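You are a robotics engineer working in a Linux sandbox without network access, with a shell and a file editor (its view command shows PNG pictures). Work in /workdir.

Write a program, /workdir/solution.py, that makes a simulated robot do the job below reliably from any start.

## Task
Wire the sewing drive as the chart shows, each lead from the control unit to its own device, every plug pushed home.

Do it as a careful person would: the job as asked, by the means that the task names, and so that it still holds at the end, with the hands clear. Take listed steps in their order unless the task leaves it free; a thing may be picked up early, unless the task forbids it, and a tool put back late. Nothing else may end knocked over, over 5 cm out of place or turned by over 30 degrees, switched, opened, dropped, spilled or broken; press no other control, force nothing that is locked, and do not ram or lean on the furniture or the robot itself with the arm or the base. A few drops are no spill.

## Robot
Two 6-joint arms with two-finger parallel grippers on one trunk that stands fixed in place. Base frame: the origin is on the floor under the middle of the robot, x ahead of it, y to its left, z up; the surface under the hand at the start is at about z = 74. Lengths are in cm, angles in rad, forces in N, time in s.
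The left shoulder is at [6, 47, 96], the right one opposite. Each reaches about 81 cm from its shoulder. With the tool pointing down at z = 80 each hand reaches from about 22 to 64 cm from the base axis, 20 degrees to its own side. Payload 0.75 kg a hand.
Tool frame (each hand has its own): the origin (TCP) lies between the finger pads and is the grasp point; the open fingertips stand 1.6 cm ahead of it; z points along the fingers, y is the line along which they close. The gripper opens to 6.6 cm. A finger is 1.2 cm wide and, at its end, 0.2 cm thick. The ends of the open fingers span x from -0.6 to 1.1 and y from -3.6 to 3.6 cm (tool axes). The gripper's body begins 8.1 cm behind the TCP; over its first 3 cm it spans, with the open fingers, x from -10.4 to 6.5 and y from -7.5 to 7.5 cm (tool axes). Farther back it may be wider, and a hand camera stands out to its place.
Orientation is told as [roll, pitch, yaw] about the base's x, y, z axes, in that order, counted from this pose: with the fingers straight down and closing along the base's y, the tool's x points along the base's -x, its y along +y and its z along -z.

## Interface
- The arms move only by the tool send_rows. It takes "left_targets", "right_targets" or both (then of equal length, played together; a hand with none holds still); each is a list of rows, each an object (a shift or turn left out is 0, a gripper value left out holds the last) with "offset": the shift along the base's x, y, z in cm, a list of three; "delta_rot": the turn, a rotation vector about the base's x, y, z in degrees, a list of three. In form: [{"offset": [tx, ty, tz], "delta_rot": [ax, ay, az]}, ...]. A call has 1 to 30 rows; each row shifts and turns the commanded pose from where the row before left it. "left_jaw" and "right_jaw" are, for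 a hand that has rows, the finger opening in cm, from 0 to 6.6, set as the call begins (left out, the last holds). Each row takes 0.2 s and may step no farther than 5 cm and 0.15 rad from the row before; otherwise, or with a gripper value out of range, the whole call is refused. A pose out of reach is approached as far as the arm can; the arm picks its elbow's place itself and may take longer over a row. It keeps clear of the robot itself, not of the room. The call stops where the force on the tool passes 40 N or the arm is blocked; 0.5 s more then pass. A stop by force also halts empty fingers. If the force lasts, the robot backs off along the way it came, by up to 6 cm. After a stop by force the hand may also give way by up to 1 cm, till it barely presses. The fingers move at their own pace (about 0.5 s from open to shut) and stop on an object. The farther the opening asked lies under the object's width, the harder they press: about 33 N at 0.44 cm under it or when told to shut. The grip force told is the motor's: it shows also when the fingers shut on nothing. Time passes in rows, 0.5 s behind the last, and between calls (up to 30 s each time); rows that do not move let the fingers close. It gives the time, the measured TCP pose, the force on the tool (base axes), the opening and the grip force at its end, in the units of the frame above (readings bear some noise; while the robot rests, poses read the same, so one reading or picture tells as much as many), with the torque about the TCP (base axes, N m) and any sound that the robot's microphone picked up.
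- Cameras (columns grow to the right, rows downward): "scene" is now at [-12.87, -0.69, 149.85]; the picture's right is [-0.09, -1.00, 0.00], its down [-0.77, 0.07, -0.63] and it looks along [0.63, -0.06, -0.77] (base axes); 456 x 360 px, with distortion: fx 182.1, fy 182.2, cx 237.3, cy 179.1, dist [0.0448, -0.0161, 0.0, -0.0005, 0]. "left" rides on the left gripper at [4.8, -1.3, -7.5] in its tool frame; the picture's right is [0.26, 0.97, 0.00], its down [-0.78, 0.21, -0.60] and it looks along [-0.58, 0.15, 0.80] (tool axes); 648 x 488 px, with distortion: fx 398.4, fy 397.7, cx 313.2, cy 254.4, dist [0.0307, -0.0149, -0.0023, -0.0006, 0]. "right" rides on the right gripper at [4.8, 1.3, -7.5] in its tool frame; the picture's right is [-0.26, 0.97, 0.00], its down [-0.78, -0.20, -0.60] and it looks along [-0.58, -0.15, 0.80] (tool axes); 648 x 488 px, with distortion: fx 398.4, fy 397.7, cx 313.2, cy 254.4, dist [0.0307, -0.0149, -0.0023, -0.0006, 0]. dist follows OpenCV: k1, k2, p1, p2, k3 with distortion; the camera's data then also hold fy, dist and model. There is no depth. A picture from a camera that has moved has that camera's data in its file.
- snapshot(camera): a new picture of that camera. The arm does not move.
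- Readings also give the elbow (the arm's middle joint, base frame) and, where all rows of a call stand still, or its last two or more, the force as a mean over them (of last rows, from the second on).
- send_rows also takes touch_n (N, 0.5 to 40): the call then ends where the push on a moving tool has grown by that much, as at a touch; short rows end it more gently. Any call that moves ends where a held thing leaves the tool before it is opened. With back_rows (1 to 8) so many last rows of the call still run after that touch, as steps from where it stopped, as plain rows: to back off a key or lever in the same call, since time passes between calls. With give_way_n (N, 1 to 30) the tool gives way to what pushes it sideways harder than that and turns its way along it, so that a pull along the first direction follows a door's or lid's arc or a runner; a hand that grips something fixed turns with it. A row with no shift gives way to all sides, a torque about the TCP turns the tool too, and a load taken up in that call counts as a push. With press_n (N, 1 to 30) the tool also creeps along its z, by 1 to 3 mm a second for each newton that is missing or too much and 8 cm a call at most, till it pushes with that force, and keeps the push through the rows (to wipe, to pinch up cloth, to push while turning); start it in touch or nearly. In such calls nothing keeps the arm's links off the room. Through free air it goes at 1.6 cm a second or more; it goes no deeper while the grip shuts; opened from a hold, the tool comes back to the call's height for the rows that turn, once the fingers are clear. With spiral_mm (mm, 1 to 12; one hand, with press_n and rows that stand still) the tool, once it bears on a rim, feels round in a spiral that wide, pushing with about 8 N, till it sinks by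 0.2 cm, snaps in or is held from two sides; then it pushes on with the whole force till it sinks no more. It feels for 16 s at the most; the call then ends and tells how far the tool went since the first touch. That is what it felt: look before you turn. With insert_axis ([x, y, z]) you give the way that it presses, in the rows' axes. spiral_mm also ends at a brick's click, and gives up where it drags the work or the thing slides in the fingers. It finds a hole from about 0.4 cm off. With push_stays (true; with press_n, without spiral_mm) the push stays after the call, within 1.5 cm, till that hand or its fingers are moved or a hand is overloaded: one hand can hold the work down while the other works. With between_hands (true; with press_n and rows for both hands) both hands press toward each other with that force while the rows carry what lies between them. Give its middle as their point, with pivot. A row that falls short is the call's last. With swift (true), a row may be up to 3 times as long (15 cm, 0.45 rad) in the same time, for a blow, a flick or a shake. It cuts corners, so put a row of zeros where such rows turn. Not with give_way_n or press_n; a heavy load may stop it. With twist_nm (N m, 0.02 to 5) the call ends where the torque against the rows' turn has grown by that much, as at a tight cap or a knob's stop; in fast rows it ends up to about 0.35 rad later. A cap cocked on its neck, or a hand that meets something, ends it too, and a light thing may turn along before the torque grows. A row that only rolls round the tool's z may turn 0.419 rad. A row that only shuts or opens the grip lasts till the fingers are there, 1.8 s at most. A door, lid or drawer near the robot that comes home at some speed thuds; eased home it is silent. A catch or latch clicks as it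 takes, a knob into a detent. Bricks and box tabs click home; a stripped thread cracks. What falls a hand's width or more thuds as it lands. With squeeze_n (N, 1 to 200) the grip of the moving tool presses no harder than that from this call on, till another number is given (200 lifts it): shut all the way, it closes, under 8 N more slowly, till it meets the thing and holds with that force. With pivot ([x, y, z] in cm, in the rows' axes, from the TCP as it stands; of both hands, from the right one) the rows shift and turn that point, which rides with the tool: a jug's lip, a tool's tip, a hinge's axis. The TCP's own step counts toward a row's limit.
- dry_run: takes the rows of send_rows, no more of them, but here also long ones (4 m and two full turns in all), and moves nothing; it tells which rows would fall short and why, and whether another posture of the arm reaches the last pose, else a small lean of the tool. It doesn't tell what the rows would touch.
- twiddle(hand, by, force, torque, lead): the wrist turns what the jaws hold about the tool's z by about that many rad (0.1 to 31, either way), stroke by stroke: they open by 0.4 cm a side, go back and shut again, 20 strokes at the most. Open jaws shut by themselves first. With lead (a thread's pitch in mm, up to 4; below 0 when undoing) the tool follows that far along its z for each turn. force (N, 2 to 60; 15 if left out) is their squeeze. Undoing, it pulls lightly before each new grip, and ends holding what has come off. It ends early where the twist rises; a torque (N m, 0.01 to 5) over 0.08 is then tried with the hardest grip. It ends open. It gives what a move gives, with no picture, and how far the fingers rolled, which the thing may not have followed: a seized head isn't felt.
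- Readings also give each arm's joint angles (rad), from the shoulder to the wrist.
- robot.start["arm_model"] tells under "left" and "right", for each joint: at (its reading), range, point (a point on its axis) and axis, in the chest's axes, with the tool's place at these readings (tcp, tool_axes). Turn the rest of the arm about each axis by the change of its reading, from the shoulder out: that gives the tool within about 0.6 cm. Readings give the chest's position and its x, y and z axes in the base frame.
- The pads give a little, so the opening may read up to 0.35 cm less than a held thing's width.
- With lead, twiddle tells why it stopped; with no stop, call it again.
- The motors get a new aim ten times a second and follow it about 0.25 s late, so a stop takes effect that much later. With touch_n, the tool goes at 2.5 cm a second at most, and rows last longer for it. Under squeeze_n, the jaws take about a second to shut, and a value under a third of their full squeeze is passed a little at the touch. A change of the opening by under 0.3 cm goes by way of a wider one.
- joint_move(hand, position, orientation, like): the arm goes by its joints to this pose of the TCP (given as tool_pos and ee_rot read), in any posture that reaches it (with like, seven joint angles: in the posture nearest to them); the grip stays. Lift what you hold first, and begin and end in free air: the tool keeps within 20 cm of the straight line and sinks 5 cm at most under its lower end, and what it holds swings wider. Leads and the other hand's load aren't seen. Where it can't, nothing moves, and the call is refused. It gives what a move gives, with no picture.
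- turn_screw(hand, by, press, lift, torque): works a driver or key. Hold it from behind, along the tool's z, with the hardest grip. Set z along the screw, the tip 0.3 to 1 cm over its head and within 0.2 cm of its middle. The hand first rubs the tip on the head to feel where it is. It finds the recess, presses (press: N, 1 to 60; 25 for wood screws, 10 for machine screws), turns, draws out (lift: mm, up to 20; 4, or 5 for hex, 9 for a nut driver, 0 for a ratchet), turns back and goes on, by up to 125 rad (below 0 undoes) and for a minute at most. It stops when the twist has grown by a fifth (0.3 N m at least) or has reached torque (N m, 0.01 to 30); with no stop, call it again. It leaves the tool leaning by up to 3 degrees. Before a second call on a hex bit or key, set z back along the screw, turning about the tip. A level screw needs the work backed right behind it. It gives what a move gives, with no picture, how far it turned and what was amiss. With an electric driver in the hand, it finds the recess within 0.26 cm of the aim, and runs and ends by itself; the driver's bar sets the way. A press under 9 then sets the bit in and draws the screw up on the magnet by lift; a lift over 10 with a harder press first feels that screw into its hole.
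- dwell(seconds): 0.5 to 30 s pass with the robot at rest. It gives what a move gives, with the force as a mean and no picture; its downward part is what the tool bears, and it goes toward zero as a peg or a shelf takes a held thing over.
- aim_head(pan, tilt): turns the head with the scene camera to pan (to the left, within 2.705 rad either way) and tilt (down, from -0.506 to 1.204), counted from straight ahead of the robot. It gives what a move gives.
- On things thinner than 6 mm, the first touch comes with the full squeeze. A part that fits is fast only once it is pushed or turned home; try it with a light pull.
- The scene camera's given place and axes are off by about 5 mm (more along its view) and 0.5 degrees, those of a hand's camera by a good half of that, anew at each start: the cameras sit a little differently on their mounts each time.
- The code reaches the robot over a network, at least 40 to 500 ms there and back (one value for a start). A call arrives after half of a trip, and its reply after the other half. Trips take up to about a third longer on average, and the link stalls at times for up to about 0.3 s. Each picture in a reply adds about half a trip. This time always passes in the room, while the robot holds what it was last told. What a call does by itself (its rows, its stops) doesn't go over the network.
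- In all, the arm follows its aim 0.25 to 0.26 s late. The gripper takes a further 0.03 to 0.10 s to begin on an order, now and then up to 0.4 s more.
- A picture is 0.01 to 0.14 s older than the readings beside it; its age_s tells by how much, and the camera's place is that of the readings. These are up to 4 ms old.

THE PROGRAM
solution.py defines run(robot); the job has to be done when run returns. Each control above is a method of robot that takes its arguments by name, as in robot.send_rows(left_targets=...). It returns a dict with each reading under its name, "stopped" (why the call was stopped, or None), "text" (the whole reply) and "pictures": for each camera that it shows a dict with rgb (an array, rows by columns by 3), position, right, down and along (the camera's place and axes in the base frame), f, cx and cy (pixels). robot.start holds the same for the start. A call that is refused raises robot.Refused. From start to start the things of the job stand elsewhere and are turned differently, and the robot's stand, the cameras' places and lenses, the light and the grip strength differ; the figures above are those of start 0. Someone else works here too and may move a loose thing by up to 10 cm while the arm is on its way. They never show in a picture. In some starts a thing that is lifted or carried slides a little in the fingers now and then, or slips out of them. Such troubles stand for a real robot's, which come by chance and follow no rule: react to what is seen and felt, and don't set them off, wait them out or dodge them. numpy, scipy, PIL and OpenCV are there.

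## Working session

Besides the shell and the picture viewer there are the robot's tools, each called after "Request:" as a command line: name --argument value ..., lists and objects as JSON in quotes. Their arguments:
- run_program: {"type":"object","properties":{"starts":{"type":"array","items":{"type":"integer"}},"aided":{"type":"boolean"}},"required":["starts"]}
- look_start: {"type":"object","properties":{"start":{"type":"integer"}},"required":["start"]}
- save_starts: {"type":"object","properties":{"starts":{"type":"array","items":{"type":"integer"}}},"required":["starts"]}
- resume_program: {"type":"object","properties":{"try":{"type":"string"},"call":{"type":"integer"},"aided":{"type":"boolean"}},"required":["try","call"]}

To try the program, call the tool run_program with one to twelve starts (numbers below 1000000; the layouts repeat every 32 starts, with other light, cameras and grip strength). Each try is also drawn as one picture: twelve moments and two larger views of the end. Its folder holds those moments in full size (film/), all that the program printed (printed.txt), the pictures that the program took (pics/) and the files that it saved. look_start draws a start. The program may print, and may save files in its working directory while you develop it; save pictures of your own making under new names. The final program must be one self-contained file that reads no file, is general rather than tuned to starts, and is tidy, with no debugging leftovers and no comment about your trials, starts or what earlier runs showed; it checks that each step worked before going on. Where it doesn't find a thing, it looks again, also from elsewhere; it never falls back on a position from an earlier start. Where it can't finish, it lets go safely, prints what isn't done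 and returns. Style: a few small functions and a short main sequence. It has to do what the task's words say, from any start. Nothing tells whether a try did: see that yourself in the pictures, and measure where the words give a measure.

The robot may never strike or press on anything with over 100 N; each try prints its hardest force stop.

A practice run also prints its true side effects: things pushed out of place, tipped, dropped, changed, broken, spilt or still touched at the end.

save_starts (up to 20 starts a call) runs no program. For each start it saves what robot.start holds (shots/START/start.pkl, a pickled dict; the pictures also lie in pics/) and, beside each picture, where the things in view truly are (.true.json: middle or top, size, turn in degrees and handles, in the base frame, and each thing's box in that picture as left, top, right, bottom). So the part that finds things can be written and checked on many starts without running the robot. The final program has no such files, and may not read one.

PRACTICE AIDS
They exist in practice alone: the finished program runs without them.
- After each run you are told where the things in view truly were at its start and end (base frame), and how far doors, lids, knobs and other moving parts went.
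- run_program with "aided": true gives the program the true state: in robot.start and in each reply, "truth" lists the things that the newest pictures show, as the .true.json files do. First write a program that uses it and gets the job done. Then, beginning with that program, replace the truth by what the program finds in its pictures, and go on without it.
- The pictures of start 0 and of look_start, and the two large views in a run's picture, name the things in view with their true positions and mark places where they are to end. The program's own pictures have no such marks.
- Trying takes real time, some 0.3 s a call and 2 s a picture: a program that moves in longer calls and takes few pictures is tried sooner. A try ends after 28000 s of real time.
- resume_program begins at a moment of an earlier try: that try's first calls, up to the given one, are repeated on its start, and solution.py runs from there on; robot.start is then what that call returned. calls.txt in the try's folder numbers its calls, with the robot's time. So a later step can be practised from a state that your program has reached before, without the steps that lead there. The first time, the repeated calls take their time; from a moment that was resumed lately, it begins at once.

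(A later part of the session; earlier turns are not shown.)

```bash
cd /workdir; wc -l src/*.py; cat ev.sh; cat rng.sh; cat build.py; ls runs | tail -12
```

```text
   90 src/a_base.py
  102 src/b_rig.py
  166 src/c_view.py
  184 src/ce_plugs.py
  225 src/d_arm.py
  142 src/e_table.py
  313 src/f_plan.py
  500 src/g_work.py
 1722 total
#!/bin/bash
for d in runs/$1*; do echo "== $d"; grep -E "${3:-JOB|TROUBLE|HOME|route|Trace|Error|TEXT}" $d/out.txt | sed -E 's/ lean -?0.0//; s/ +/ /g; s/ PEEK done \[[^]]*\]//; s/spot False //; s/landing False //; s/landing/land/; s/ 0\.[78] yaw/ y/g; s/the (left|right) arm fell short/short/; s/; the commanded pose.*//' | cut -c1-${2:-150}; done
#!/bin/bash
awk -v a=$2 -v b=$3 '$1>=a && $1<=b' runs/$1*/out.txt | cut -c1-${4:-170}
import glob,re
src=''.join(open(f).read() for f in sorted(glob.glob('/workdir/src/*.py')))
out='\n'.join(l for l in src.split('\n') if not l.strip().startswith('note('))
open('/workdir/final.py','w').write(out.rstrip()+'\n');compile(out,'final','exec')
assert 'note(' not in out
print(len(out.split('\n')),'lines, longest',max(map(len,out.split('\n'))))
024_start8
025_start3
025_start5
025_start7
026_start0
026_start10
026_start13
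026_start14
026_start15
026_start2
026_start6
026_start8
```

```bash
cd /workdir; cat src/g_work.py
```

```text
# ---------------------------------------------------------------- getting about and looking

# Poses for first looks at the drive, for the left arm: x, y, z and yaw, pitch, roll in degrees.
FIRST_LOOKS = [(-23, 12, 17, -28, 8, 0), (-25, 10, 21, -15, 20, 0), (-13, 13, 9, -25, 20, 0),
               (-16, 17, 14, 40, 10, 10), (-10, 30, 9, 0, 5, -10), (-16, 38, 16, -55, 0, 0)]
CHART_LOOKS = [(-20, 6, 22, -15, 35, 0), (-16, 14, 26, -35, 45, 0), (-24, 0, 28, 0, 40, 0)]
SLACK = 0.28   # a plug that looks farther out of its socket than this has not latched


class Workplace:
    def __init__(self, robot):
        self.arms = [Arm(robot, name) for name in ("left", "right")]
        self.leads, self.parked = {}, set()
        self.table = Table(self.leads)
        self.planner = Planner(self.arms, self.table)
        self.chart_votes = np.zeros((len(CIRCUITS), len(COLOURS)))
        self.ajar = None   # a plug that sticks in its socket but is not home, and that socket
        self.doubted = []   # the sockets that have failed a closing check

    def travel(self, arm, goal, opening=None, load=NO_LOAD):
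        """Takes the hand to goal, with the other hand out of the way."""
        for other in self.arms:
            if other is not arm:
                self.park(other)
        self.parked.discard(arm)
        self.route(arm, goal, opening, load)

    def route(self, arm, goal, opening=None, load=NO_LOAD):
        """Goes up, across and down, by the first route that is clear."""
        start, routes = arm.tool(), []
        stride, lowest = (2.0, 11) if len(load) else (4.0, 8)
        width = arm.opening if opening is None else opening
        floor = min(0.8, *[clearance(T, width, self.leads, load) for T in (start, goal)]) - 0.15
        for back, righting, height in product((0, 5, 10), (0, 0.6), (lowest, lowest + 3, lowest + 8)):
            up, over = [nudged(T, np.r_[max(0, height - T[2, 3]) * Z, righting * np.cross(Z, T[:3, 2])]) for T in (start, goal)]
            away, back_in = [shifted(T, -min(back, max(0, T[0, 3] + 22)) * X) for T in (up, over)]
            stops = [start, up, away, back_in, over, goal]
            path = [T for leg in zip(stops, stops[1:], (2, stride, stride, stride, 1.5)) for T in arm.swing(*leg)]
            path = [T for T, before in zip(path, [start] + path) if np.abs(gap(T, before)).max() > 1e-3] or [goal]
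            harm = max(floor - min(clearance(T, width, self.leads, load) for T in path), 0)
            routes.append((harm + np.maximum(-0.1 - arm.room(np.array(path)), 0).sum(), path))
            if routes[-1][0] == 0:
                break
        note('      route', len(routes), min(r[0] for r in routes)) if len(routes) > 17 else None
        arm.follow(min(routes, key=lambda r: r[0])[1], opening=opening)

    def park(self, arm):
        if arm not in self.parked:
            self.route(arm, tool_pose((-22, arm.base()[1, 3] + 44 * arm.side, 22)))
            self.parked.add(arm)

    def look_at_drive(self, arm, x, y, z, yaw, pitch, roll):
        goal = tool_pose((x, y * arm.side, z), *np.radians([yaw * arm.side, pitch, roll * arm.side]))
        if not arm.sightings:
            goal[:3, 3] = min(x, -22), goal[1, 3], max(z, 17)
        while arm.room(goal) < 0.1 and abs(goal[1, 3]) < 45:
            goal = shifted(goal, (-0.5, 2 * arm.side, 0))
        self.travel(arm, goal)
        view = arm.look()
        if arm.sightings and view.shares and not self.chart_is_read():
            self.read_chart(view)

    def get_bearings(self, arm):
        """Calibrates an arm on the drive, and reads the chart on the way."""
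        for look in FIRST_LOOKS * 2:
            if len(arm.sightings) < len(FIRST_LOOKS):
                self.look_at_drive(arm, *look)
        if len(arm.sightings) < 3:
            raise Trouble(f"the {arm.name} camera does not find the drive")

    def read_chart(self, view):
        """Finds the chart, which stands loose, and counts the colours that its rows show."""
        sighting = locate_camera(CHART_EDGES, view, np.diag([3.1, 4, 0.3, 0.02, 0.02, 0.04]) ** 2)
        note('chart at', sighting and gap(sighting[0], view.camera) * [1, 1, 1, 57, 57, 57])
        if sighting and abs(sighting[0][2, 3] - view.camera[2, 3]) < 1:
            spots = [[(0, u + du, v + dv) for u, du, dv in product(CHART_PLUGS, (-0.6, 0, 0.6), (-0.3, 0.3))] for v in CHART_ROWS]
            pixels, shown = view.project(apply(CHART, spots), sighting[0])
            self.chart_votes += np.array([(view.sample(view.shares[c], pixels) * shown).sum(1) for c in COLOURS]).T

    def chart_is_read(self):
        return (self.chart_votes[linear_sum_assignment(-self.chart_votes)] > 3).sum() >= len(CIRCUITS) - 1

    def assign_leads(self):
        for arm, look in product(self.arms, CHART_LOOKS):
            if not self.chart_is_read():
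                self.look_at_drive(arm, *look)
        if not self.chart_is_read():
            raise Trouble("the chart cannot be read")
        rows, columns = linear_sum_assignment(-self.chart_votes)
        note('chart', self.chart_votes[rows, columns], [COLOURS[c] for c in columns])
        self.leads.update({COLOURS[c]: Lead(COLOURS[c], CIRCUITS[r]) for r, c in zip(rows, columns)})

    def look_down(self, place, height=18.0, yaw=0.0, rather=None, asides=(0, 4, 8, 14)):
        """A picture of a place from as steeply above as an arm can get; None if neither gets there."""
        def awkwardness(option):
            arm, pitch, aside = option
            return pitch + 0.04 * aside + 0.3 * (arm is not (rather or self.arms[int(place[1] < arm.base()[1, 3])]))

        for arm, pitch, aside in sorted(product(self.arms, np.radians([-22, -12, 0, 12, 22]), asides), key=awkwardness):
            goal = tool_pose((0, 0, height), yaw, pitch)
            camera = goal @ arm.mount()
            ray = camera[:3, 2] - 0.12 * camera[:3, 1]
            goal = shifted(goal, np.r_[place[:2], 0] - camera[:3, 3] + ray * camera[2, 3] / ray[2] + aside * arm.side * Y)
            if arm.room(goal) > 0.03 and clearance(goal, OPEN, self.leads) > 1:
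                self.travel(arm, goal, OPEN)
                return arm.look()
        return None

    def look_at_table(self, place, height=18.0, yaw=0.0, rather=None):
        view = self.look_down(place, height, yaw, rather)
        if view:
            self.table.update(view)

    def search(self, leads, near):
        """Looks over the table, from near outward and then from closer, till these leads' plugs are accounted for."""
        middle = self.arms[0].base()[1, 3]
        high = [((-13, middle + y), 21, 0) for y in (-44, -27, -9, 9, 27, 44)]
        low = [((x, y), 13, yaw) for y in np.arange(-48, 49, 12) for x, yaw in ((-6, 0), (-20, 0.6 * np.sign(y)))]
        for stations in (high, low):
            for place, height, yaw in sorted(stations, key=lambda s: np.linalg.norm(np.subtract(s[0], near[:2]))):
                missing = [lead for lead in leads if len(self.table.loose(lead)) < len(lead.empty_sockets())]
                if any(stations is high or self.table.shows_cable(lead, place) for lead in missing):
                    self.look_at_table(place, height, yaw)

    def job_on_table(self):
        """The next job, for a plug and a spot that have been seen since anything was last moved."""
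        searched = False
        for _ in range(10):
            job = self.planner.next_job()
            unseen = [T for T in (job.spot, job.landing) if T is not None and covered(self.table.seen, T, (-2, 2), (0, 2)) < 8]
            if job is NO_JOB:
                if searched:
                    break
                self.table.plugs, searched = [], True
                self.search(self.planner.begun() or self.leads.values(), self.arms[0].tool()[:3, 3])
            elif not self.table.is_fresh(job.grasp.plug):
                plug = job.grasp.plug
                self.look_at_table(plug.pose[:3, 3], rather=job.grasp.arm)
                self.table.forget(plug)
                self.search([self.leads[plug.colour]], plug.pose[:3, 3])
            elif unseen and not searched:
                self.look_at_table(unseen[0][:3, 3], rather=job.grasp.arm)
            else:
                break
        return job

    def choose_job(self):
        """First a plug that is ajar; a lead whose second plug can't be got at is begun afresh."""
        job, self.ajar = self.planner.job_in_socket(self.ajar[0], self.ajar[1:], False) if self.ajar else NO_JOB, None
        if job is not NO_JOB:
            return job
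        job = self.job_on_table()
        for lead in self.planner.begun():
            if job.cost + 3 * lead.setbacks > HOPELESS:
                y = lead.home.pop()
                afresh = self.planner.job_in_socket(Plug(lead.colour, home_pose(y), 1.0), lead.sockets, True)
                if afresh is not NO_JOB:
                    return afresh
                lead.home.add(y)
        return job

    def inspect(self, lead, y, view, slack):
        """Notes whether a socket's plug is home within this slack, ajar or missing; in doubt it looks again."""
        home, shape, found, outs = home_pose(y), lead.shape, [], []
        for yaw in (None, 0.0, 0.5 * np.sign(y + 0.1), -0.3 * np.sign(y + 0.1)):
            view = view if yaw is None else self.look_down((-1, y), 14, yaw, asides=(0, 4))
            if view and view.project(apply(home, shape.body))[1].mean() > 0.8:
                seen = fit_plug(view, lead.colour, shape, home, (1.0, 0.08, 0.08, 0.3 if shape.round else 0.05, 0.05, 0.05),
                                [(-out, 0, 0, 0, 0, 0) for out in np.arange(0, shape.tip, 0.6)])
                note('home fit', lead.colour, y, seen.score, gap(seen.pose, home) * [1, 1, 1, 57, 57, 57], truth_gap(seen))
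                if seen.score > 0.3 and np.linalg.norm(gap(seen.pose, home)[1:3]) < 0.5:
                    found.append(seen)
                    outs.append(home[0, 3] - seen.pose[0, 3])
            if len(found) > 1 or (found and outs[0] < 0.6 * slack):
                break
        if found and np.mean(outs) < slack:
            lead.home.add(y)
        else:
            lead.home.discard(y)
            self.ajar = (found[-1], y) if found else None
        return view

    def all_still_home(self):
        view = None
        for y, lead in sorted((y, lead) for lead in self.leads.values() for y in lead.home):
            view = self.inspect(lead, y, view, SLACK + 0.1 * self.doubted.count(y))
            if y not in lead.home:
                self.doubted.append(y)
                return False
        return True

    def undone(self):
        return [f"the {lead.colour} lead is not in the {lead.place_name(y)}"
                for lead in self.leads.values() for y in lead.empty_sockets()]


# ---------------------------------------------------------------- handling a plug

SLIDES = [(x, 0, z, 0, pitch, 0) for x, z, pitch in
          [(0.6, 0, 0), (-0.6, 0, 0), (0, -0.5, 0), (0, 0.5, 0), (0, 0, 0.3), (0, 0, -0.3), (-1.2, 0, 0), (1.2, 0, 0)]]
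# Shifts along y and z with which a socket is tried.
AIMS = [(0, 0), (0, 0), (0, 0.17), (0, -0.17), (0.17, 0), (-0.17, 0)]


class Errand:
    """One job under way. hold is the tool's pose in the frame of the plug between the fingers."""

    def __init__(self, place, job):
        self.place, self.job, self.arm = place, job, job.grasp.arm
        self.lead = place.leads[job.grasp.plug.colour]
        self.colour, self.shape = self.lead.colour, self.lead.shape
        self.hold = job.grasp.hold
        _, y, z = job.grasp.plug.pose[:3, 3]
        # The socket in which the plug's tip sticks, if any.
        self.socket = min(self.lead.sockets, key=lambda s: abs(s - y)) if z > SOCKET_Z - 0.7 else None
        self.lifted = self.latched = False
        self.spots = []   # where plugs were laid down

    def perform(self):
        job = self.job
        lying = self.hover()
        if lying is None:
            return
        self.pick_up(lying)
        if self.socket is None:
            self.draw_out()
        else:
            self.check_hold()
            if job.landing is None and self.drive(home_pose(self.socket), 1):
                return self.let_go()
            self.pull_out(home_pose(self.socket))
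        self.lifted = True
        if job.landing is not None:
            self.hoist()
        if job.socket is None:
            return self.put_down(job.spot)
        way = way_into(self.arm, self.lead, job.socket, self.hold, self.place.leads, 0.0)
        self.seat(way[1]) if way else self.put_down()

    def plug(self):
        return self.arm.tool() @ inverse(self.hold)

    def sight_plug(self, view):
        """The plug under the open fingers, seen from close by."""
        plug, shape, slides = self.job.grasp.plug, self.shape, [(0,) * 6] + SLIDES[:2]
        seen = fit_plug(view, self.colour, shape, plug.pose, (0.4, 0.4, 0.12, 0.08, 0.05, 0.15), slides)
        if seen.score < 0.75 and self.socket is None:   # its cable may prop it up or hold it on its edge
            rolls, ground = [0] if shape.round else [0, np.pi / 4, -np.pi / 4, np.pi / 2], upright(plug.pose)
            ground[2, 3] = 0.1
            ways = [ground @ pose((axis_height(shape, roll) + abs(tilt)) * Z, turn(tilt * Y)) @ leaning(roll)
                    for roll, tilt in product(rolls, (0, 0.4, -0.4))]
            fits = [fit_plug(view, self.colour, shape, way, (0.5, 0.45, 0.4, 0.2, 0.2, 0.2), slides) for way in ways]
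            note('propped', seen.score, np.array([f.score for f in fits]))
            seen = max(fits + [seen], key=lambda fit: fit.score + 0.1 * (fit is seen))
        note('hover fit', seen.score, gap(seen.pose, plug.pose) * [1, 1, 1, 57, 57, 57], 'roll %d' % np.degrees(roll_of(seen.pose, shape)), truth_gap(seen))
        if seen.score < 0.35:
            raise Trouble(f"the {self.colour} plug is no longer where it was seen")
        return seen

    def hover(self):
        """Brings the fingers over the plug and tells its pose; None if it lies so that the job has to be planned anew."""
        arm, grasp, shape = self.arm, self.job.grasp, self.shape
        over = upright(grasp.plug.pose) @ leaning(grasp.lean) @ pose((2.8 + abs(grasp.lean)) * Z) @ self.hold
        self.place.travel(arm, over if self.socket is None else shifted(over, -3 * X), grasp.opening)
        if self.socket is not None:
            arm.go(over, 0.8)
        view = arm.look()
        seen = self.sight_plug(view)
        roll = roll_of(seen.pose, shape)
        lying = shifted(seen.pose, max(axis_height(shape, roll) - seen.pose[2, 3], -0.15) * Z)
        backward = self.socket is None and is_reversed(view, seen)
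        if backward or abs(np.sin(roll - roll_of(grasp.plug.pose, shape))) > 0.3:
            self.place.table.trust(Plug(self.colour, lying @ pose(axes=turn(np.pi * backward * Z)), 1.0))
            note('TROUBLE replan', 'reversed' if backward else 'rolled')
            return None
        return lying

    def pick_up(self, lying):
        arm, grasp, shape = self.arm, self.job.grasp, self.shape
        frame = upright(lying) @ leaning(grasp.lean)
        goal = frame @ self.hold
        arm.go(shifted(goal, 1.3 * frame[:3, 2]))
        arm.glide(shifted(goal, 1.3 * frame[:3, 2]), goal, 0.45)
        note('down', gap(arm.tool(), goal) * [1, 1, 1, 57, 57, 57])
        arm.grip(0)
        note('width', arm.opening)
        if not -0.4 < arm.opening - grasp.opening + 2 * FINGER_GAP < (0.15 if shape.round or grasp.tipping else 0.0):
            raise Trouble(f"the fingers did not close squarely on the {self.colour} plug alone")
        reached = inverse(frame) @ arm.tool()
        self.hold = nudged(reached, -gap(reached, self.hold) * [0, 1, 0, 1, 0, 1])

    def draw_out(self):
        """Slides the plug back from under a cable that crosses it."""
        arm, length = self.arm, BODY_END + self.shape.tip - self.job.grasp.along + 2.5
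        for distance in (length, length - 2) if self.job.grasp.crossed else ():
            goal = shifted(arm.tool(), 0.4 * Z - distance * self.plug()[:3, 0])
            if arm.room(goal) > -0.02 and clearance(goal, arm.opening, self.place.leads) > 0.2:
                return arm.go(goal, 0.8)

    def check_hold(self):
        """Sees how the plug sits between the fingers now."""
        view, expected = self.arm.look(), self.plug()
        seen = fit_plug(view, self.colour, self.shape, expected, (0.15, 0.06, 0.1, 0.02, 0.05, 0.02))
        if seen.score < 0.7 or apart(seen.pose, expected) > 0.25:
            slid = fit_plug(view, self.colour, self.shape, expected, (0.8, 0.06, 0.6, 0.02, 0.3, 0.02), [(0,) * 6] + SLIDES)
            seen = slid if slid.score > seen.score + 0.05 else seen
        note('hold fit', view.located, seen.score, gap(inverse(expected) @ seen.pose, np.eye(4)) * [1, 1, 1, 57, 57, 57], truth_gap(seen), self.arm.opening)
        if seen.score < 0.3:
            raise Trouble(f"the {self.colour} plug is not seen between the fingers as it should be")
        self.hold = inverse(seen.pose) @ self.arm.tool()

    def check_grip(self):
        if not self.arm.holds():
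            raise Trouble(f"the {self.colour} plug has slipped out of the fingers")

    def carry(self, tool):
        self.place.travel(self.arm, tool, load=apply(inverse(self.hold), np.concatenate(whole(self.shape))))
        self.check_grip()

    def hoist(self):
        """Lifts the whole lead out from among the others and lays its other plug down on top of them."""
        arm, spot, here = self.arm, self.job.landing, self.plug()[:3, 3]
        here[0] = np.clip(here[0], -17, -11)
        for start in np.linspace(here, spot[:3, 3], 6):
            way = way_to_hoist(arm, self.shape, self.hold, bool(self.job.grasp.tipping), start, spot)
            if arm.room(way).min() > 0.05:
                break
        self.place.table.lose(self.lead)
        note('hoist', [brief(T) + ' pitch %d' % np.degrees(np.arccos(-T[2, 2])) for T in way], arm.room(way))
        self.carry(way[0])
        note(peek('up', self))
        for tool in way[1:]:
            arm.ease(tool)
            self.check_grip()
        note(peek('on', self))
        self.place.table.plugs.append(Plug(self.colour, spot, 0.0))
        self.lead.landings.append(spot)
        self.spots.append(spot)

    def let_go(self):
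        """Opens just enough, then draws the fingers away along themselves and upward."""
        arm, opening = self.arm, min(OPEN, max(self.arm.opening, 1.3) + 1.0)
        for _ in range(3):
            arm.grip(opening)
            if arm.opening > opening - 0.25:
                break
        tool = arm.tool()
        arm.go(shifted(tool, 1.5 * Z - 3 * tool[:3, 2]), 1.0)

    def put_down(self, spot=None):
        spot = self.place.planner.refuge(self.job.grasp, self.plug()) if spot is None else spot
        note('put down', brief(spot))
        goal = way_down(spot, self.job.grasp)
        if apart(spot, self.plug()) > 2:
            self.carry(shifted(goal, 1.5 * Z))
        else:
            self.arm.go(shifted(self.arm.tool(), 0.6 * Z))
        self.arm.go(goal, 0.8)
        self.let_go()
        self.spots.append(spot)
        self.lead.tipping = self.job.grasp.tipping

    def seat(self, roll):
        """Brings the plug to its socket and pushes it home."""
        def before(distance):
            return shifted(home, -(self.shape.tip + distance) * X) @ self.hold

        arm, y = self.arm, self.job.socket
        home = home_pose(y, roll)
        self.carry(shifted(before(4.5), 3 * Z))
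        self.check_hold()
        for dy, dz in AIMS:
            if not way_into(arm, self.lead, y, self.hold, self.place.leads, 0.0, [roll]):
                raise Trouble(f"the {self.colour} plug sits too awkwardly in the fingers")
            home = shifted(home_pose(y, roll), (0, dy, dz))
            arm.go(before(4.2))
            arm.go(before(2.2), 0.7)
            self.check_hold()
            arm.follow([before(1.7)], learning=0.7)
            arm.glide(before(1.7), before(0.5), 0.3)
            arm.glide(before(0.5), before(0.14), 0.18)
            note('at rim', gap(arm.tool(), before(0.14)) * [1, 1, 1, 57, 57, 57], 'room', arm.room(arm.tool()), arm.force)
            self.socket = y
            if self.drive(home, 1):
                return self.let_go()
            self.pull_out(home)
        raise Trouble(f"the {self.colour} plug does not go into the {self.lead.place_name(y)}")

    def drive(self, home, way):
        """Pushes the plug in (way 1) or pulls it out (way -1), harder only while it rests.

        True once it has snapped in or stands firm at its full depth. A stop undoes that, since the robot then backs off.
        """
        arm, force, stops, off = self.arm, 2.0, 0, gap(self.plug(), home)
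        for _ in range(60):
            depth = off[0] + self.shape.tip
            aim = nudged(home, off * np.r_[1, [0.5 * (depth > 0.5)] * 5])
            stopped = arm.push(shifted(aim, way * (0.08 + 0.25 * ramp(force, 6, 2)) * X) @ self.hold, way * force)
            moved, off = way * (self.plug()[0, 3] - aim[0, 3]), gap(self.plug(), home)
            note('  push' if way > 0 else '  pull', force, off * [1, 1, 1, 57, 57, 57], arm.force, stopped and 'stopped', 'snap' in arm.reply['text'])
            self.latched = way > 0 and not stopped and ("snap" in arm.reply["text"] or (force > 13 and -0.15 < off[0] < 0.25))
            force = max(2.0, force + (-3 if stopped else np.clip(2.5 - 25 * moved, -3, 2.5)))
            stops += bool(stopped)
            through = off[0] > 0.6 if way > 0 else off[0] < -self.shape.tip - 0.2
            if self.latched or through or stops > 1 or force > (24 if depth > 0.2 else 11) or np.hypot(*off[1:3]) > 0.7:
                break
        arm.relax()
        return self.latched

    def pull_out(self, home):
        self.check_hold()
        self.drive(home, -1)
        if self.plug()[0, 3] - home[0, 3] > 0.4 - self.shape.tip:
            raise Trouble(f"the {self.colour} plug does not come out of its socket")
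        self.arm.go(shifted(home, -(self.shape.tip + 2) * X) @ self.hold, 0.7)
        self.socket = None

    def give_up(self):
        """Lays down what the hand may still hold, and lifts the hand away."""
        for _ in range(2):
            self.arm.relax()
            if self.arm.holds() and self.lifted and self.socket is None:
                try:
                    return self.put_down()
                except Trouble as trouble:
                    print(trouble)
        self.let_go()


# ---------------------------------------------------------------- the job

def carry_out(place, job):
    errand, table, plug = Errand(place, job), place.table, job.grasp.plug
    note('JOB', errand.arm.name, plug.colour, 'cost %.1f grasp %.1f' % (job.cost, job.grasp.cost), job.grasp.along, 'pitch %d' % np.degrees(job.grasp.pitch), 'back' * job.grasp.posture[2], 'lean %.1f' % job.grasp.lean, 'tip %.1f' % job.grasp.tipping if job.grasp.tipping else '', 'crossed' * int(job.grasp.crossed), 'from', brief(plug.pose), 'roll %d' % np.degrees(roll_of(plug.pose, errand.shape)) if roll_of(plug.pose, errand.shape) else '', 'spot', job.spot is not None and brief(job.spot), 'landing', job.landing is not None and brief(job.landing), 'to', job.socket)
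    table.forget(plug)
    table.disturb()
    try:
        errand.perform()
    except Trouble as trouble:
        print(trouble)
        note('TROUBLE', trouble)
        place.planner.failed.append(job.grasp)
        errand.give_up()
    if errand.lifted:
        table.cables[plug.colour][:] = False
    if errand.socket is not None:
        place.inspect(errand.lead, errand.socket, errand.arm.look(), SLACK + 0.05 if errand.latched else -np.inf)
    seated = errand.socket in errand.lead.home
    errand.lead.setbacks = 0 if seated else errand.lead.setbacks + (1 if errand.lifted else 0.6)
    place.planner.in_hand = errand.lead if errand.lifted else place.planner.in_hand
    note('HOME', plug.colour, job.socket, peek('done', errand)) if seated else None
    if errand.lead.empty_sockets() and not place.ajar:
        for near in errand.spots[::-1] or [errand.arm.tool()]:
            place.look_at_table(near[:3, 3])
        place.search([errand.lead], near[:3, 3])


def survey(place):
    """Finds the drive, reads the chart and looks for the leads."""
    for arm in place.arms:
        place.get_bearings(arm)
    place.assign_leads()
    place.search(place.leads.values(), place.arms[1].tool()[:3, 3])
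    return True


def do_next_job(place):
    """True once there is nothing more that can be done."""
    if not place.undone() and place.all_still_home():
        return True
    job = place.choose_job()
    return job is NO_JOB or carry_out(place, job)


def clear_hands(place):
    for arm in place.arms:
        place.park(arm)
    return True


def persist(step, place, times):
    """Repeats a step till it tells that it is through."""
    for _ in range(times):
        try:
            if step(place):
                return True
        except Trouble as trouble:
            print(trouble)
            note('TROUBLE outside', trouble)
    return False


def run(robot):
    cv2.setNumThreads(1)
    place = Workplace(robot)
    if persist(survey, place, 3):
        persist(do_next_job, place, 70)
    persist(clear_hands, place, 3)
    note(peek('end', None))
    print("\n".join(place.undone()) or ("all plugs are home" if place.leads else "nothing is wired"))
```

```bash
cd /workdir; cat src/f_plan.py
```

```text
# ---------------------------------------------------------------- choosing what to do

# A grasp pinches a plug that far along it; hold is the tool's pose in the plug's frame. The hand leans round the
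# plug's axis by lean as it takes it. A plug that lies on its side is tipped toward lying flat as it is let go.
# A plain grasp serves for plugging in; crossed tells of a cable over the plug ahead of the fingers.
Grasp = namedtuple("Grasp", "cost arm plug along pitch posture hold lean tipping opening plain crossed")
# A job takes a plug to a socket or to a spot on the table. With a landing, the whole lead is first
# hoisted clear of the others, and its other plug is laid down there.
Job = namedtuple("Job", "cost grasp socket spot landing")
NO_JOB = Job(np.inf, None, None, None, None)
PITCHES = np.radians([-30, -15, 0, 10, 20, 28, 35, 40])
ROLLS = np.radians([0, -12, 12, -22, 22, -32, 32])
ALONGS = {-0.1: 0.0, -0.55: 0.3, 0.35: 0.8, -0.95: 1.0, 0.9: 1.5, -2.35: 3.0, 3.0: 3.0}   # with their costs
FINGER_GAP = 0.55
THIN = 0.35   # half the width of a plug's boot or tip
CABLE_LENGTH = 42.0
HANG = 47.0   # a lead that hangs from this height clears the table, but for its plug's tip
TOW, TRAIL = 8.0, 24.0   # how far its other plug is towed when it is laid down, and how far behind the hand
DETOUR = 7.0   # the cost of putting a plug down on the way
HOPELESS = 25.0
NO_LOAD = np.zeros((0, 3))


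def clearance(tool, opening, leads, load=NO_LOAD):
    """The least distance of the hand and its load from what stands on the bench and from plugs that are home."""
    finger = FINGER_POINTS + opening / 2 * Y
    body = apply(tool, HAND)
    points = np.r_[body, apply(tool, np.r_[finger, finger * [1, -1, 1], load])]
    seated = [((-3.6, y - lead.shape.half_width, SOCKET_Z - 0.7), (0, y + lead.shape.half_width, SOCKET_Z + 0.7))
              for lead in leads.values() for y in lead.home]
    boxes = np.array(FIXTURES + seated, float)
    boxes = boxes[((boxes[:, 0] < points.max(0) + 2) & (boxes[:, 1] > points.min(0) - 2)).all(1)]
    near = points[points[:, 0] > -6, None]
    outside = np.maximum(np.maximum(boxes[:, 0] - near, near - boxes[:, 1]), 0)
    return min(np.sqrt((outside ** 2).sum(-1).min(initial=4.0)), body[:, 2].min() - 1.2, points[:, 2].min() + 0.4)


def pinch(along, pitch, backward, reach):
    """The tool's pose in a level plug's frame, its fingers ending just short of that far under the plug's axis."""
    height = 0.17 + 1.65 * np.cos(pitch) + 0.62 * abs(np.sin(pitch)) - reach
    return pose(along * X) @ tool_pose((height * np.tan(pitch) * (1 if backward else -1), 0, height), np.pi * backward, pitch)


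def leaning(lean):
    return pose(axes=turn(lean * X))


def ways_to_lean(lead, frame, roll, on_body):
    """Ways to take a plug that is rolled like this: lean, tipping and their cost.

    The closing fingers square up a body that is a little askew. Next to the drive, the hand may lean away from it.
    """
    side = np.sign(roll) * (abs(roll) > np.pi / 4)
    askew = roll - side * np.pi / 2
    lean = np.clip(askew - np.clip(askew, -0.2, 0.2), -0.45, 0.45)
    aways = np.sign(frame[0, 1]) * np.array([0, 0.22, 0.44] if frame[0, 3] > -7 else [0])
    return [(lean + away, tipping, 6 * abs(away) + 3 * abs(lean) + 4 * max(tipping * -askew, 0) + 3 * (tipping * lead.tipping > 0))
            for away, tipping in product(aways, (0.8, -0.8) if side else (0.0,))
            if lead.shape.round or not on_body or abs(lean + away - askew) < 0.35]


def ways_to_grasp(arm, plug, table, failed):
    """Grasps on the body, the boot or the tip."""
    lead, frame, (cables, others) = table.leads[plug.colour], upright(plug.pose), table.crowd(plug)
    shape, roll = lead.shape, roll_of(plug.pose, lead.shape)
    tried = [g for g in failed if g.plug.colour == plug.colour and apart(g.plug.pose, plug.pose) < 2.5]
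    for along in [a for a in ALONGS if a < BODY_END + shape.tip - 1]:
        crossed = covered(cables, frame, (along, BODY_END + shape.tip + 0.5), (0, shape.half_width + 0.5)) > 0.4
        for lean, tipping, cost in ways_to_lean(lead, frame, roll, abs(along) < BODY_END):
            inner = THIN if abs(along) > BODY_END else shape.half_height if tipping else shape.half_width
            reach = axis_height(shape, roll) - (inner + FINGER_GAP + 0.1) * abs(np.sin(lean))
            beside = (inner + 0.15, inner + FINGER_GAP + 0.5)
            cost += ALONGS[along] + 6 * covered(cables, frame, (along - 0.85, along + 0.85), beside) + 2 * crossed
            cost += 6 * ramp(plug.score, 0.7, 0.45)
            for pitch, backward in product(PITCHES, (False, True)) if reach > 0.3 else ():
                hold = pinch(along, pitch, backward, min(reach, shape.half_width if tipping else shape.half_height))
                room, overhang = arm.room(frame @ leaning(lean) @ hold), 2.2 * np.sin(pitch) * (1 if backward else -1)
                if room > 0.02 and (along > -BODY_END or overhang < 0.1):
                    extra = 12 * covered(others, frame, (along - 0.8 + min(overhang, 0), along + 0.8 + max(overhang, 0)), beside)
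                    extra += 4 * ramp(room, 0.3, 0) + 1.5 * abs(pitch - 0.4)
                    extra += sum(1 + 2 * (g.along == along) + (g.pitch == pitch) + (g.arm is arm) for g in tried)
                    plain = not (backward or tipping) and reach > 0.45 and pitch >= 0 and -1 < along < 0.5
                    yield Grasp(cost + extra, arm, plug, along, pitch, (arm.name, pitch, backward, lean, tipping),
                                hold, lean, tipping, 2 * (inner + FINGER_GAP), plain, crossed)


def way_into(arm, lead, y, hold, leads, margin, rolls=ROLLS):
    """The cost of seating a plug that is held like this, and its roll in the socket; None if it can't be done."""
    ways = []
    for roll in rolls if lead.shape.round else [0]:
        tool = home_pose(y, roll) @ hold
        room = arm.room(np.array([shifted(tool, (x, 0, z)) for x, z in product((0, -lead.shape.tip - 4.5), (0, 3))])).min()
        if room > margin - 0.1:
            ways.append((4 * ramp(room, 0.45, 0) + abs(roll), roll))
    stretch = lead.shape.tip * ramp(np.linalg.norm((apply(arm.base(), arm.shoulder) - y * Y)[:2]), 58, 72)
    for cost, roll in sorted(ways):
        tool = home_pose(y, roll) @ hold
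        if min(clearance(shifted(tool, up * Z), 2 * lead.shape.half_width + 0.6, leads) for up in (0, 3)) > 0.1 + margin:
            return cost + stretch, roll
    return None


def way_down(spots, grasp):
    """The tool's poses for letting a plug go at these spots."""
    return spots @ pose((0.3 + abs(grasp.tipping)) * Z) @ leaning(grasp.tipping) @ grasp.hold


def way_to_hoist(arm, shape, hold, sideways, start, landing):
    """Three poses of the tool: a held plug's lead hangs over start, it hangs beyond the landing, its other plug lies there.

    A flat plug comes to lie flat if the held one's broad way lies across the landing.
    """
    facing = np.arctan2(landing[1, 0], landing[0, 0]) + np.pi / 2 * sideways
    yaws = [facing + np.pi, facing] + ([0, 0.5, -0.5, 1, -1] if shape.round else [])
    places = np.array([start, apply(landing, (BODY_END + shape.tip + TOW) * X), apply(landing, -TRAIL * X)])
    places[:, 2] = HANG + shape.tip, HANG + shape.tip, 27
    leans = np.array([[tool_pose((0, 0, 0), yaw, pitch) for pitch in np.radians(range(20, 96, 15))] for yaw in yaws])
    tools = np.array([pose(place) @ leans for place in places]) @ pose(-apply(inverse(hold), -5 * X))
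    room = np.minimum(arm.room(tools), 0.25)
    best = room.max(2).min(0).argmax()
    return tools[range(3), best, room[:, best].argmax(1)]


def landings_around(x, y, shape, margin):
    """Where a lead's other plug can be laid down, this far from the table's edge, while the held one goes to x, y."""
    spots = np.array([pose((px, py, shape.half_height), turn((np.arctan2(py - y, px - x) + askew) * Z))
                      for px, py, askew in product((-19, -17, -14.5, -12, -10), range(-48, 49, 2), (0, 0.5, -0.5))
                      if 20 < np.hypot(px - x, py - y) < 34])
    ahead, behind_ = (spots[:, 0, 3] + length * spots[:, 0, 0] for length in (BODY_END + shape.tip + TOW, -TRAIL))
    return spots[(np.maximum(ahead, behind_) < -5) & (ahead > TABLE_EDGE_X + margin) & (behind_ > TABLE_EDGE_X + 2)]


def burial(lead, plug):
    """The harm in finishing a lead while another's plug lies within its loop, the more the nearer to the drive."""
    half, (x, y) = np.ptp(lead.sockets) / 2, plug.pose[:2, 3]
    depth = np.sqrt(2 * (CABLE_LENGTH / np.pi) ** 2 - half ** 2)
    within = ramp(np.hypot(min(x + 4, 0) / depth, (y - np.mean(lead.sockets)) / (half + 1)), 1.3, 0.9)
    return within * (2 + 6 * ramp(x, -12, -5))


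class Planner:
    """Finds the cheapest next job. Leads are wired one after the other, so that each lies over the earlier ones."""

    def __init__(self, arms, table):
        self.arms, self.table, self.leads = arms, table, table.leads
        self.failed, self.known = [], {}
        self.in_hand = None   # the lead that was moved last, and so lies on top

    def begun(self):
        return [lead for lead in self.leads.values() if len(lead.home) == 1]

    def next_job(self):
        """A job for a plug on the table: straight into a socket, or else to a better spot."""
        self.known = {}
        best, choices = NO_JOB, []
        for lead, delay in sorted(self.delays().items(), key=lambda item: item[1]):
            for plug in self.table.loose(lead) if delay < best.cost else ():
                choices.append(self.grasps(plug, delay))
                best = self.direct_job(choices[-1], lead.empty_sockets(), not lead.home, best)
        for grasps in choices:
            best = self.staging_job(grasps, self.tipping_job(grasps, best))
        return best

    def job_in_socket(self, plug, sockets, afresh):
        """A job for a plug that sticks in a socket: pushing it on, or pulling it out to begin its lead afresh."""
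        self.known = {}
        grasps = [g for g in self.grasps(plug, 0) if g.plain and not g.lean]
        job = self.direct_job(grasps, sockets, afresh, NO_JOB)
        return self.staging_job(grasps, job) if afresh else job

    def delays(self):
        """The leads that may be taken next, each with the cost of doing so."""
        if self.begun():
            return dict.fromkeys(self.begun(), 0)
        leads = [lead for lead in self.leads.values() if not lead.home]
        harm = {(a, b): sum(burial(a, plug) for plug in self.table.loose(b)) for a, b in permutations(leads, 2)}
        orders = {order: sum(harm[pair] for pair in combinations(order, 2)) for order in permutations(leads)}
        return {a: min(cost for order, cost in orders.items() if order[0] is a) + 4 * (a is not self.in_hand) + a.setbacks
                for a in leads}

    def grasps(self, plug, delay):
        return sorted((g._replace(cost=g.cost + delay) for arm in self.arms
                       for g in ways_to_grasp(arm, plug, self.table, self.failed)), key=lambda g: g.cost)

    def fits(self, grasp):
        tool = upright(grasp.plug.pose) @ leaning(grasp.lean) @ grasp.hold
        return clearance(tool, grasp.opening, self.leads) > (0.35 if grasp.plain else 0.2)

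    def socket_cost(self, arm, lead, y, along, pitch):
        key = (arm, y, along, pitch)
            way = way_into(arm, lead, y, pinch(along, pitch, False, lead.shape.half_height), self.leads, 0.15)
            self.known[key] = way[0] if way else np.inf

    def onward_cost(self, lead, spots, sockets, hoist):
        """What it would cost to take a plug from each of these spots, or lying a little askew, to one of these sockets."""
        spots = np.array([spots @ pose(axes=turn(askew * Z)) for askew in (0, 0.5, -0.5)])
        costs = np.full(spots.shape[:-2], HOPELESS)
        for arm, pitch in product(self.arms, PITCHES[2:]):
            entry = min(self.socket_cost(arm, lead, y, along, pitch) + ALONGS[along] for y in sockets for along in (-0.1, -0.55))
            if hoist and entry < HOPELESS:
                entry = min(self.socket_cost(arm, lead, y, -0.55, pitch) + self.landing_on_the_way(arm, lead, y)[0] for y in sockets)
            if entry < HOPELESS:
                room = arm.room(spots @ pinch(-0.1, pitch, False, lead.shape.half_height))
                costs = np.minimum(costs, entry + 4 * ramp(room, 0.35, 0.05) + 1.5 * abs(pitch - 0.4) + HOPELESS * (room < 0.05))
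        return np.average(costs, axis=0, weights=(3, 1, 1))

    def crowd_cost(self, spots, shape, but, scatter):
        """What lies under and next to a plug that comes down at each of these spots, give or take the scatter."""
        crowd = cv2.GaussianBlur(np.maximum(*self.table.crowd(but)), (0, 0), sigmaX=1.6 * scatter / CELL, sigmaY=scatter / CELL)
        area = covered(crowd, spots, (-2.2, 2 + shape.tip), (0.2, 1), 0.4) + covered(crowd, spots, (-1.8, 1.8), (1, 2.6), 0.4)
        return area * (1.5 if shape.round else 2.0)

    def best_landing(self, arm, lead, spots, costs, sideways):
        """The cheapest of these landings that the arm can serve, with its cost; ones that were used before cost more."""
        shape, best = lead.shape, (np.inf, None)
        costs = costs + self.crowd_cost(spots, shape, lead, 1.6) + 0.2 * np.maximum(np.abs(spots[:, 0, 3] + 14) - 3, 0)
        costs += sum(3 * ramp(np.linalg.norm(spots[:, :3, 3] - old[:3, 3], axis=1), 10, 4) for old in lead.landings)
        hold = pinch(-0.1, 0.4, False, shape.half_height)
        for cost, spot in zip(np.sort(costs), spots[np.argsort(costs)]):
            if cost < best[0]:
                room = arm.room(way_to_hoist(arm, shape, hold, sideways, spot[:3, 3], spot)).min()
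                if room > 0.05 and cost + 3 * ramp(room, 0.25, 0.05) < best[0]:
                    best = (cost + 3 * ramp(room, 0.25, 0.05), spot)
        return best

    def landing_on_the_way(self, arm, lead, y):
        """The cost and the landing for a lead on the way to socket y; best on the side of its other socket."""
        if (arm, y) not in self.known:
            spots, other = landings_around(-9, y, lead.shape, 7.5), sum(lead.sockets) - y
            costs = np.minimum(self.onward_cost(lead, spots, [other], False), DETOUR + (2 if lead.shape.round else 13))
            self.known[arm, y] = self.best_landing(arm, lead, spots, costs + 1.5 * ((spots[:, 1, 3] - y) * (other - y) < 0), False)
        return self.known[arm, y]

    def landing_behind(self, grasp, spot):
        """The cost and the landing for a lead whose held plug is put down at this spot."""
        lead = self.leads[grasp.plug.colour]
        spots = landings_around(*spot[:2, 3], lead.shape, 10)
        return self.best_landing(grasp.arm, lead, spots, 1 + spots[:, :3, 0] @ spot[:3, 0], bool(grasp.tipping))

    def direct_job(self, grasps, sockets, hoist, best):
        for g, y in product(grasps, sockets):
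            lead, landing = self.leads[g.plug.colour], None
            if g.cost < best.cost and g.plain:
                cost = g.cost + self.socket_cost(g.arm, lead, y, g.along, g.pitch)
                if hoist and cost < best.cost:
                    extra, landing = self.landing_on_the_way(g.arm, lead, y)
                    cost += extra
                if cost < best.cost and self.fits(g):
                    best = Job(cost, g, y, None, landing)
        return best

    def spots_for(self, plug, ys, hoist):
        """Level poses on the table, and what each costs as a stop on this plug's way to a socket."""
        lead = self.leads[plug.colour]
        spots = np.array([pose((x, y, lead.shape.half_height), turn(yaw * Z))
                          for x, y, yaw in product(np.arange(-18, -8, 1.5), ys, np.arange(12) * np.pi / 6)])
        cost = self.onward_cost(lead, spots, lead.empty_sockets(), not lead.home)
        cost += self.crowd_cost(spots, lead.shape, lead if hoist else plug, 0.4)
        if not hoist:
            ends = [p.pose for p in self.table.loose(lead) if p is not plug] + [shifted(home_pose(y), -5 * X) for y in lead.home]
            cable = spots[:, :3, 3] - (ends + [plug.pose @ pose(-15 * X)])[0][:3, 3]
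            cost += (1 + 3 * len(lead.home)) * np.maximum(np.linalg.norm(cable, axis=1) - CABLE_LENGTH + 5, 0)
            cost += 1.5 * (1 - (spots[:, :3, 0] * unit(cable)).sum(1))
        return spots, cost + 0.03 * np.linalg.norm(spots[:, :3, 3] - plug.pose[:3, 3], axis=1)

    def best_spot(self, grasp, spots, costs, limit):
        """The cheapest spot under the limit at which a plug can be let go, with its cost."""
        tools = way_down(spots, grasp)
        costs = costs + 2 * HOPELESS * ramp(grasp.arm.room(tools), 0.15, 0.0)
        for k in np.argsort(costs)[:80]:
            if costs[k] < limit and clearance(tools[k], 3, self.leads) > 0.35:
                return costs[k], spots[k]
        return np.inf, None

    def tipping_job(self, grasps, best):
        """A job that tips a plug off its side where it lies."""
        grasps = [g for g in grasps if g.tipping]
        if grasps:
            lead = self.leads[grasps[0].plug.colour]
            spot = shifted(upright(grasps[0].plug.pose), -0.4 * Z)
            onward = min(self.onward_cost(lead, spot[None], lead.empty_sockets(), not lead.home)[0], DETOUR + 2)
        for g in grasps:
            tool = way_down(spot, g)
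            cost = g.cost + onward + 3 + 2 * HOPELESS * ramp(g.arm.room(tool), 0.12, 0.0)
            if cost < best.cost and self.fits(g) and clearance(tool, 3, self.leads) > 0.35:
                best = Job(cost, g._replace(crossed=False), None, spot, None)
        return best

    def staging_job(self, grasps, best):
        """A job that takes a plug to where the other arm or another grasp can go on with it."""
        postures = {}
        for g in grasps:
            if g.cost + DETOUR < best.cost and g.posture not in postures and self.fits(g):
                postures[g.posture] = g
        if postures:
            plug, lead = grasps[0].plug, self.leads[grasps[0].plug.colour]
            spots, costs = self.spots_for(plug, self.arms[0].base()[1, 3] + np.arange(-24, 25, 2), not lead.home)
        for g in postures.values():
            cost, spot = self.best_spot(g, spots, g.cost + costs + DETOUR + 2 * lead.setbacks, best.cost)
            extra, landing = (0, None) if lead.home or spot is None else self.landing_behind(g, spot)
            if cost + extra / 2 < best.cost:
                best = Job(cost + extra / 2, g, None, spot, landing)
        return best

    def refuge(self, grasp, held):
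        """A spot near a held plug at which it can be let go."""
        spots, costs = self.spots_for(grasp.plug._replace(pose=held), np.clip(held[1, 3], -38, 38) + np.arange(-10, 11, 2), False)
        spot = self.best_spot(grasp, spots, costs, np.inf)[1]
        return spots[costs.argmin()] if spot is None else spot
```

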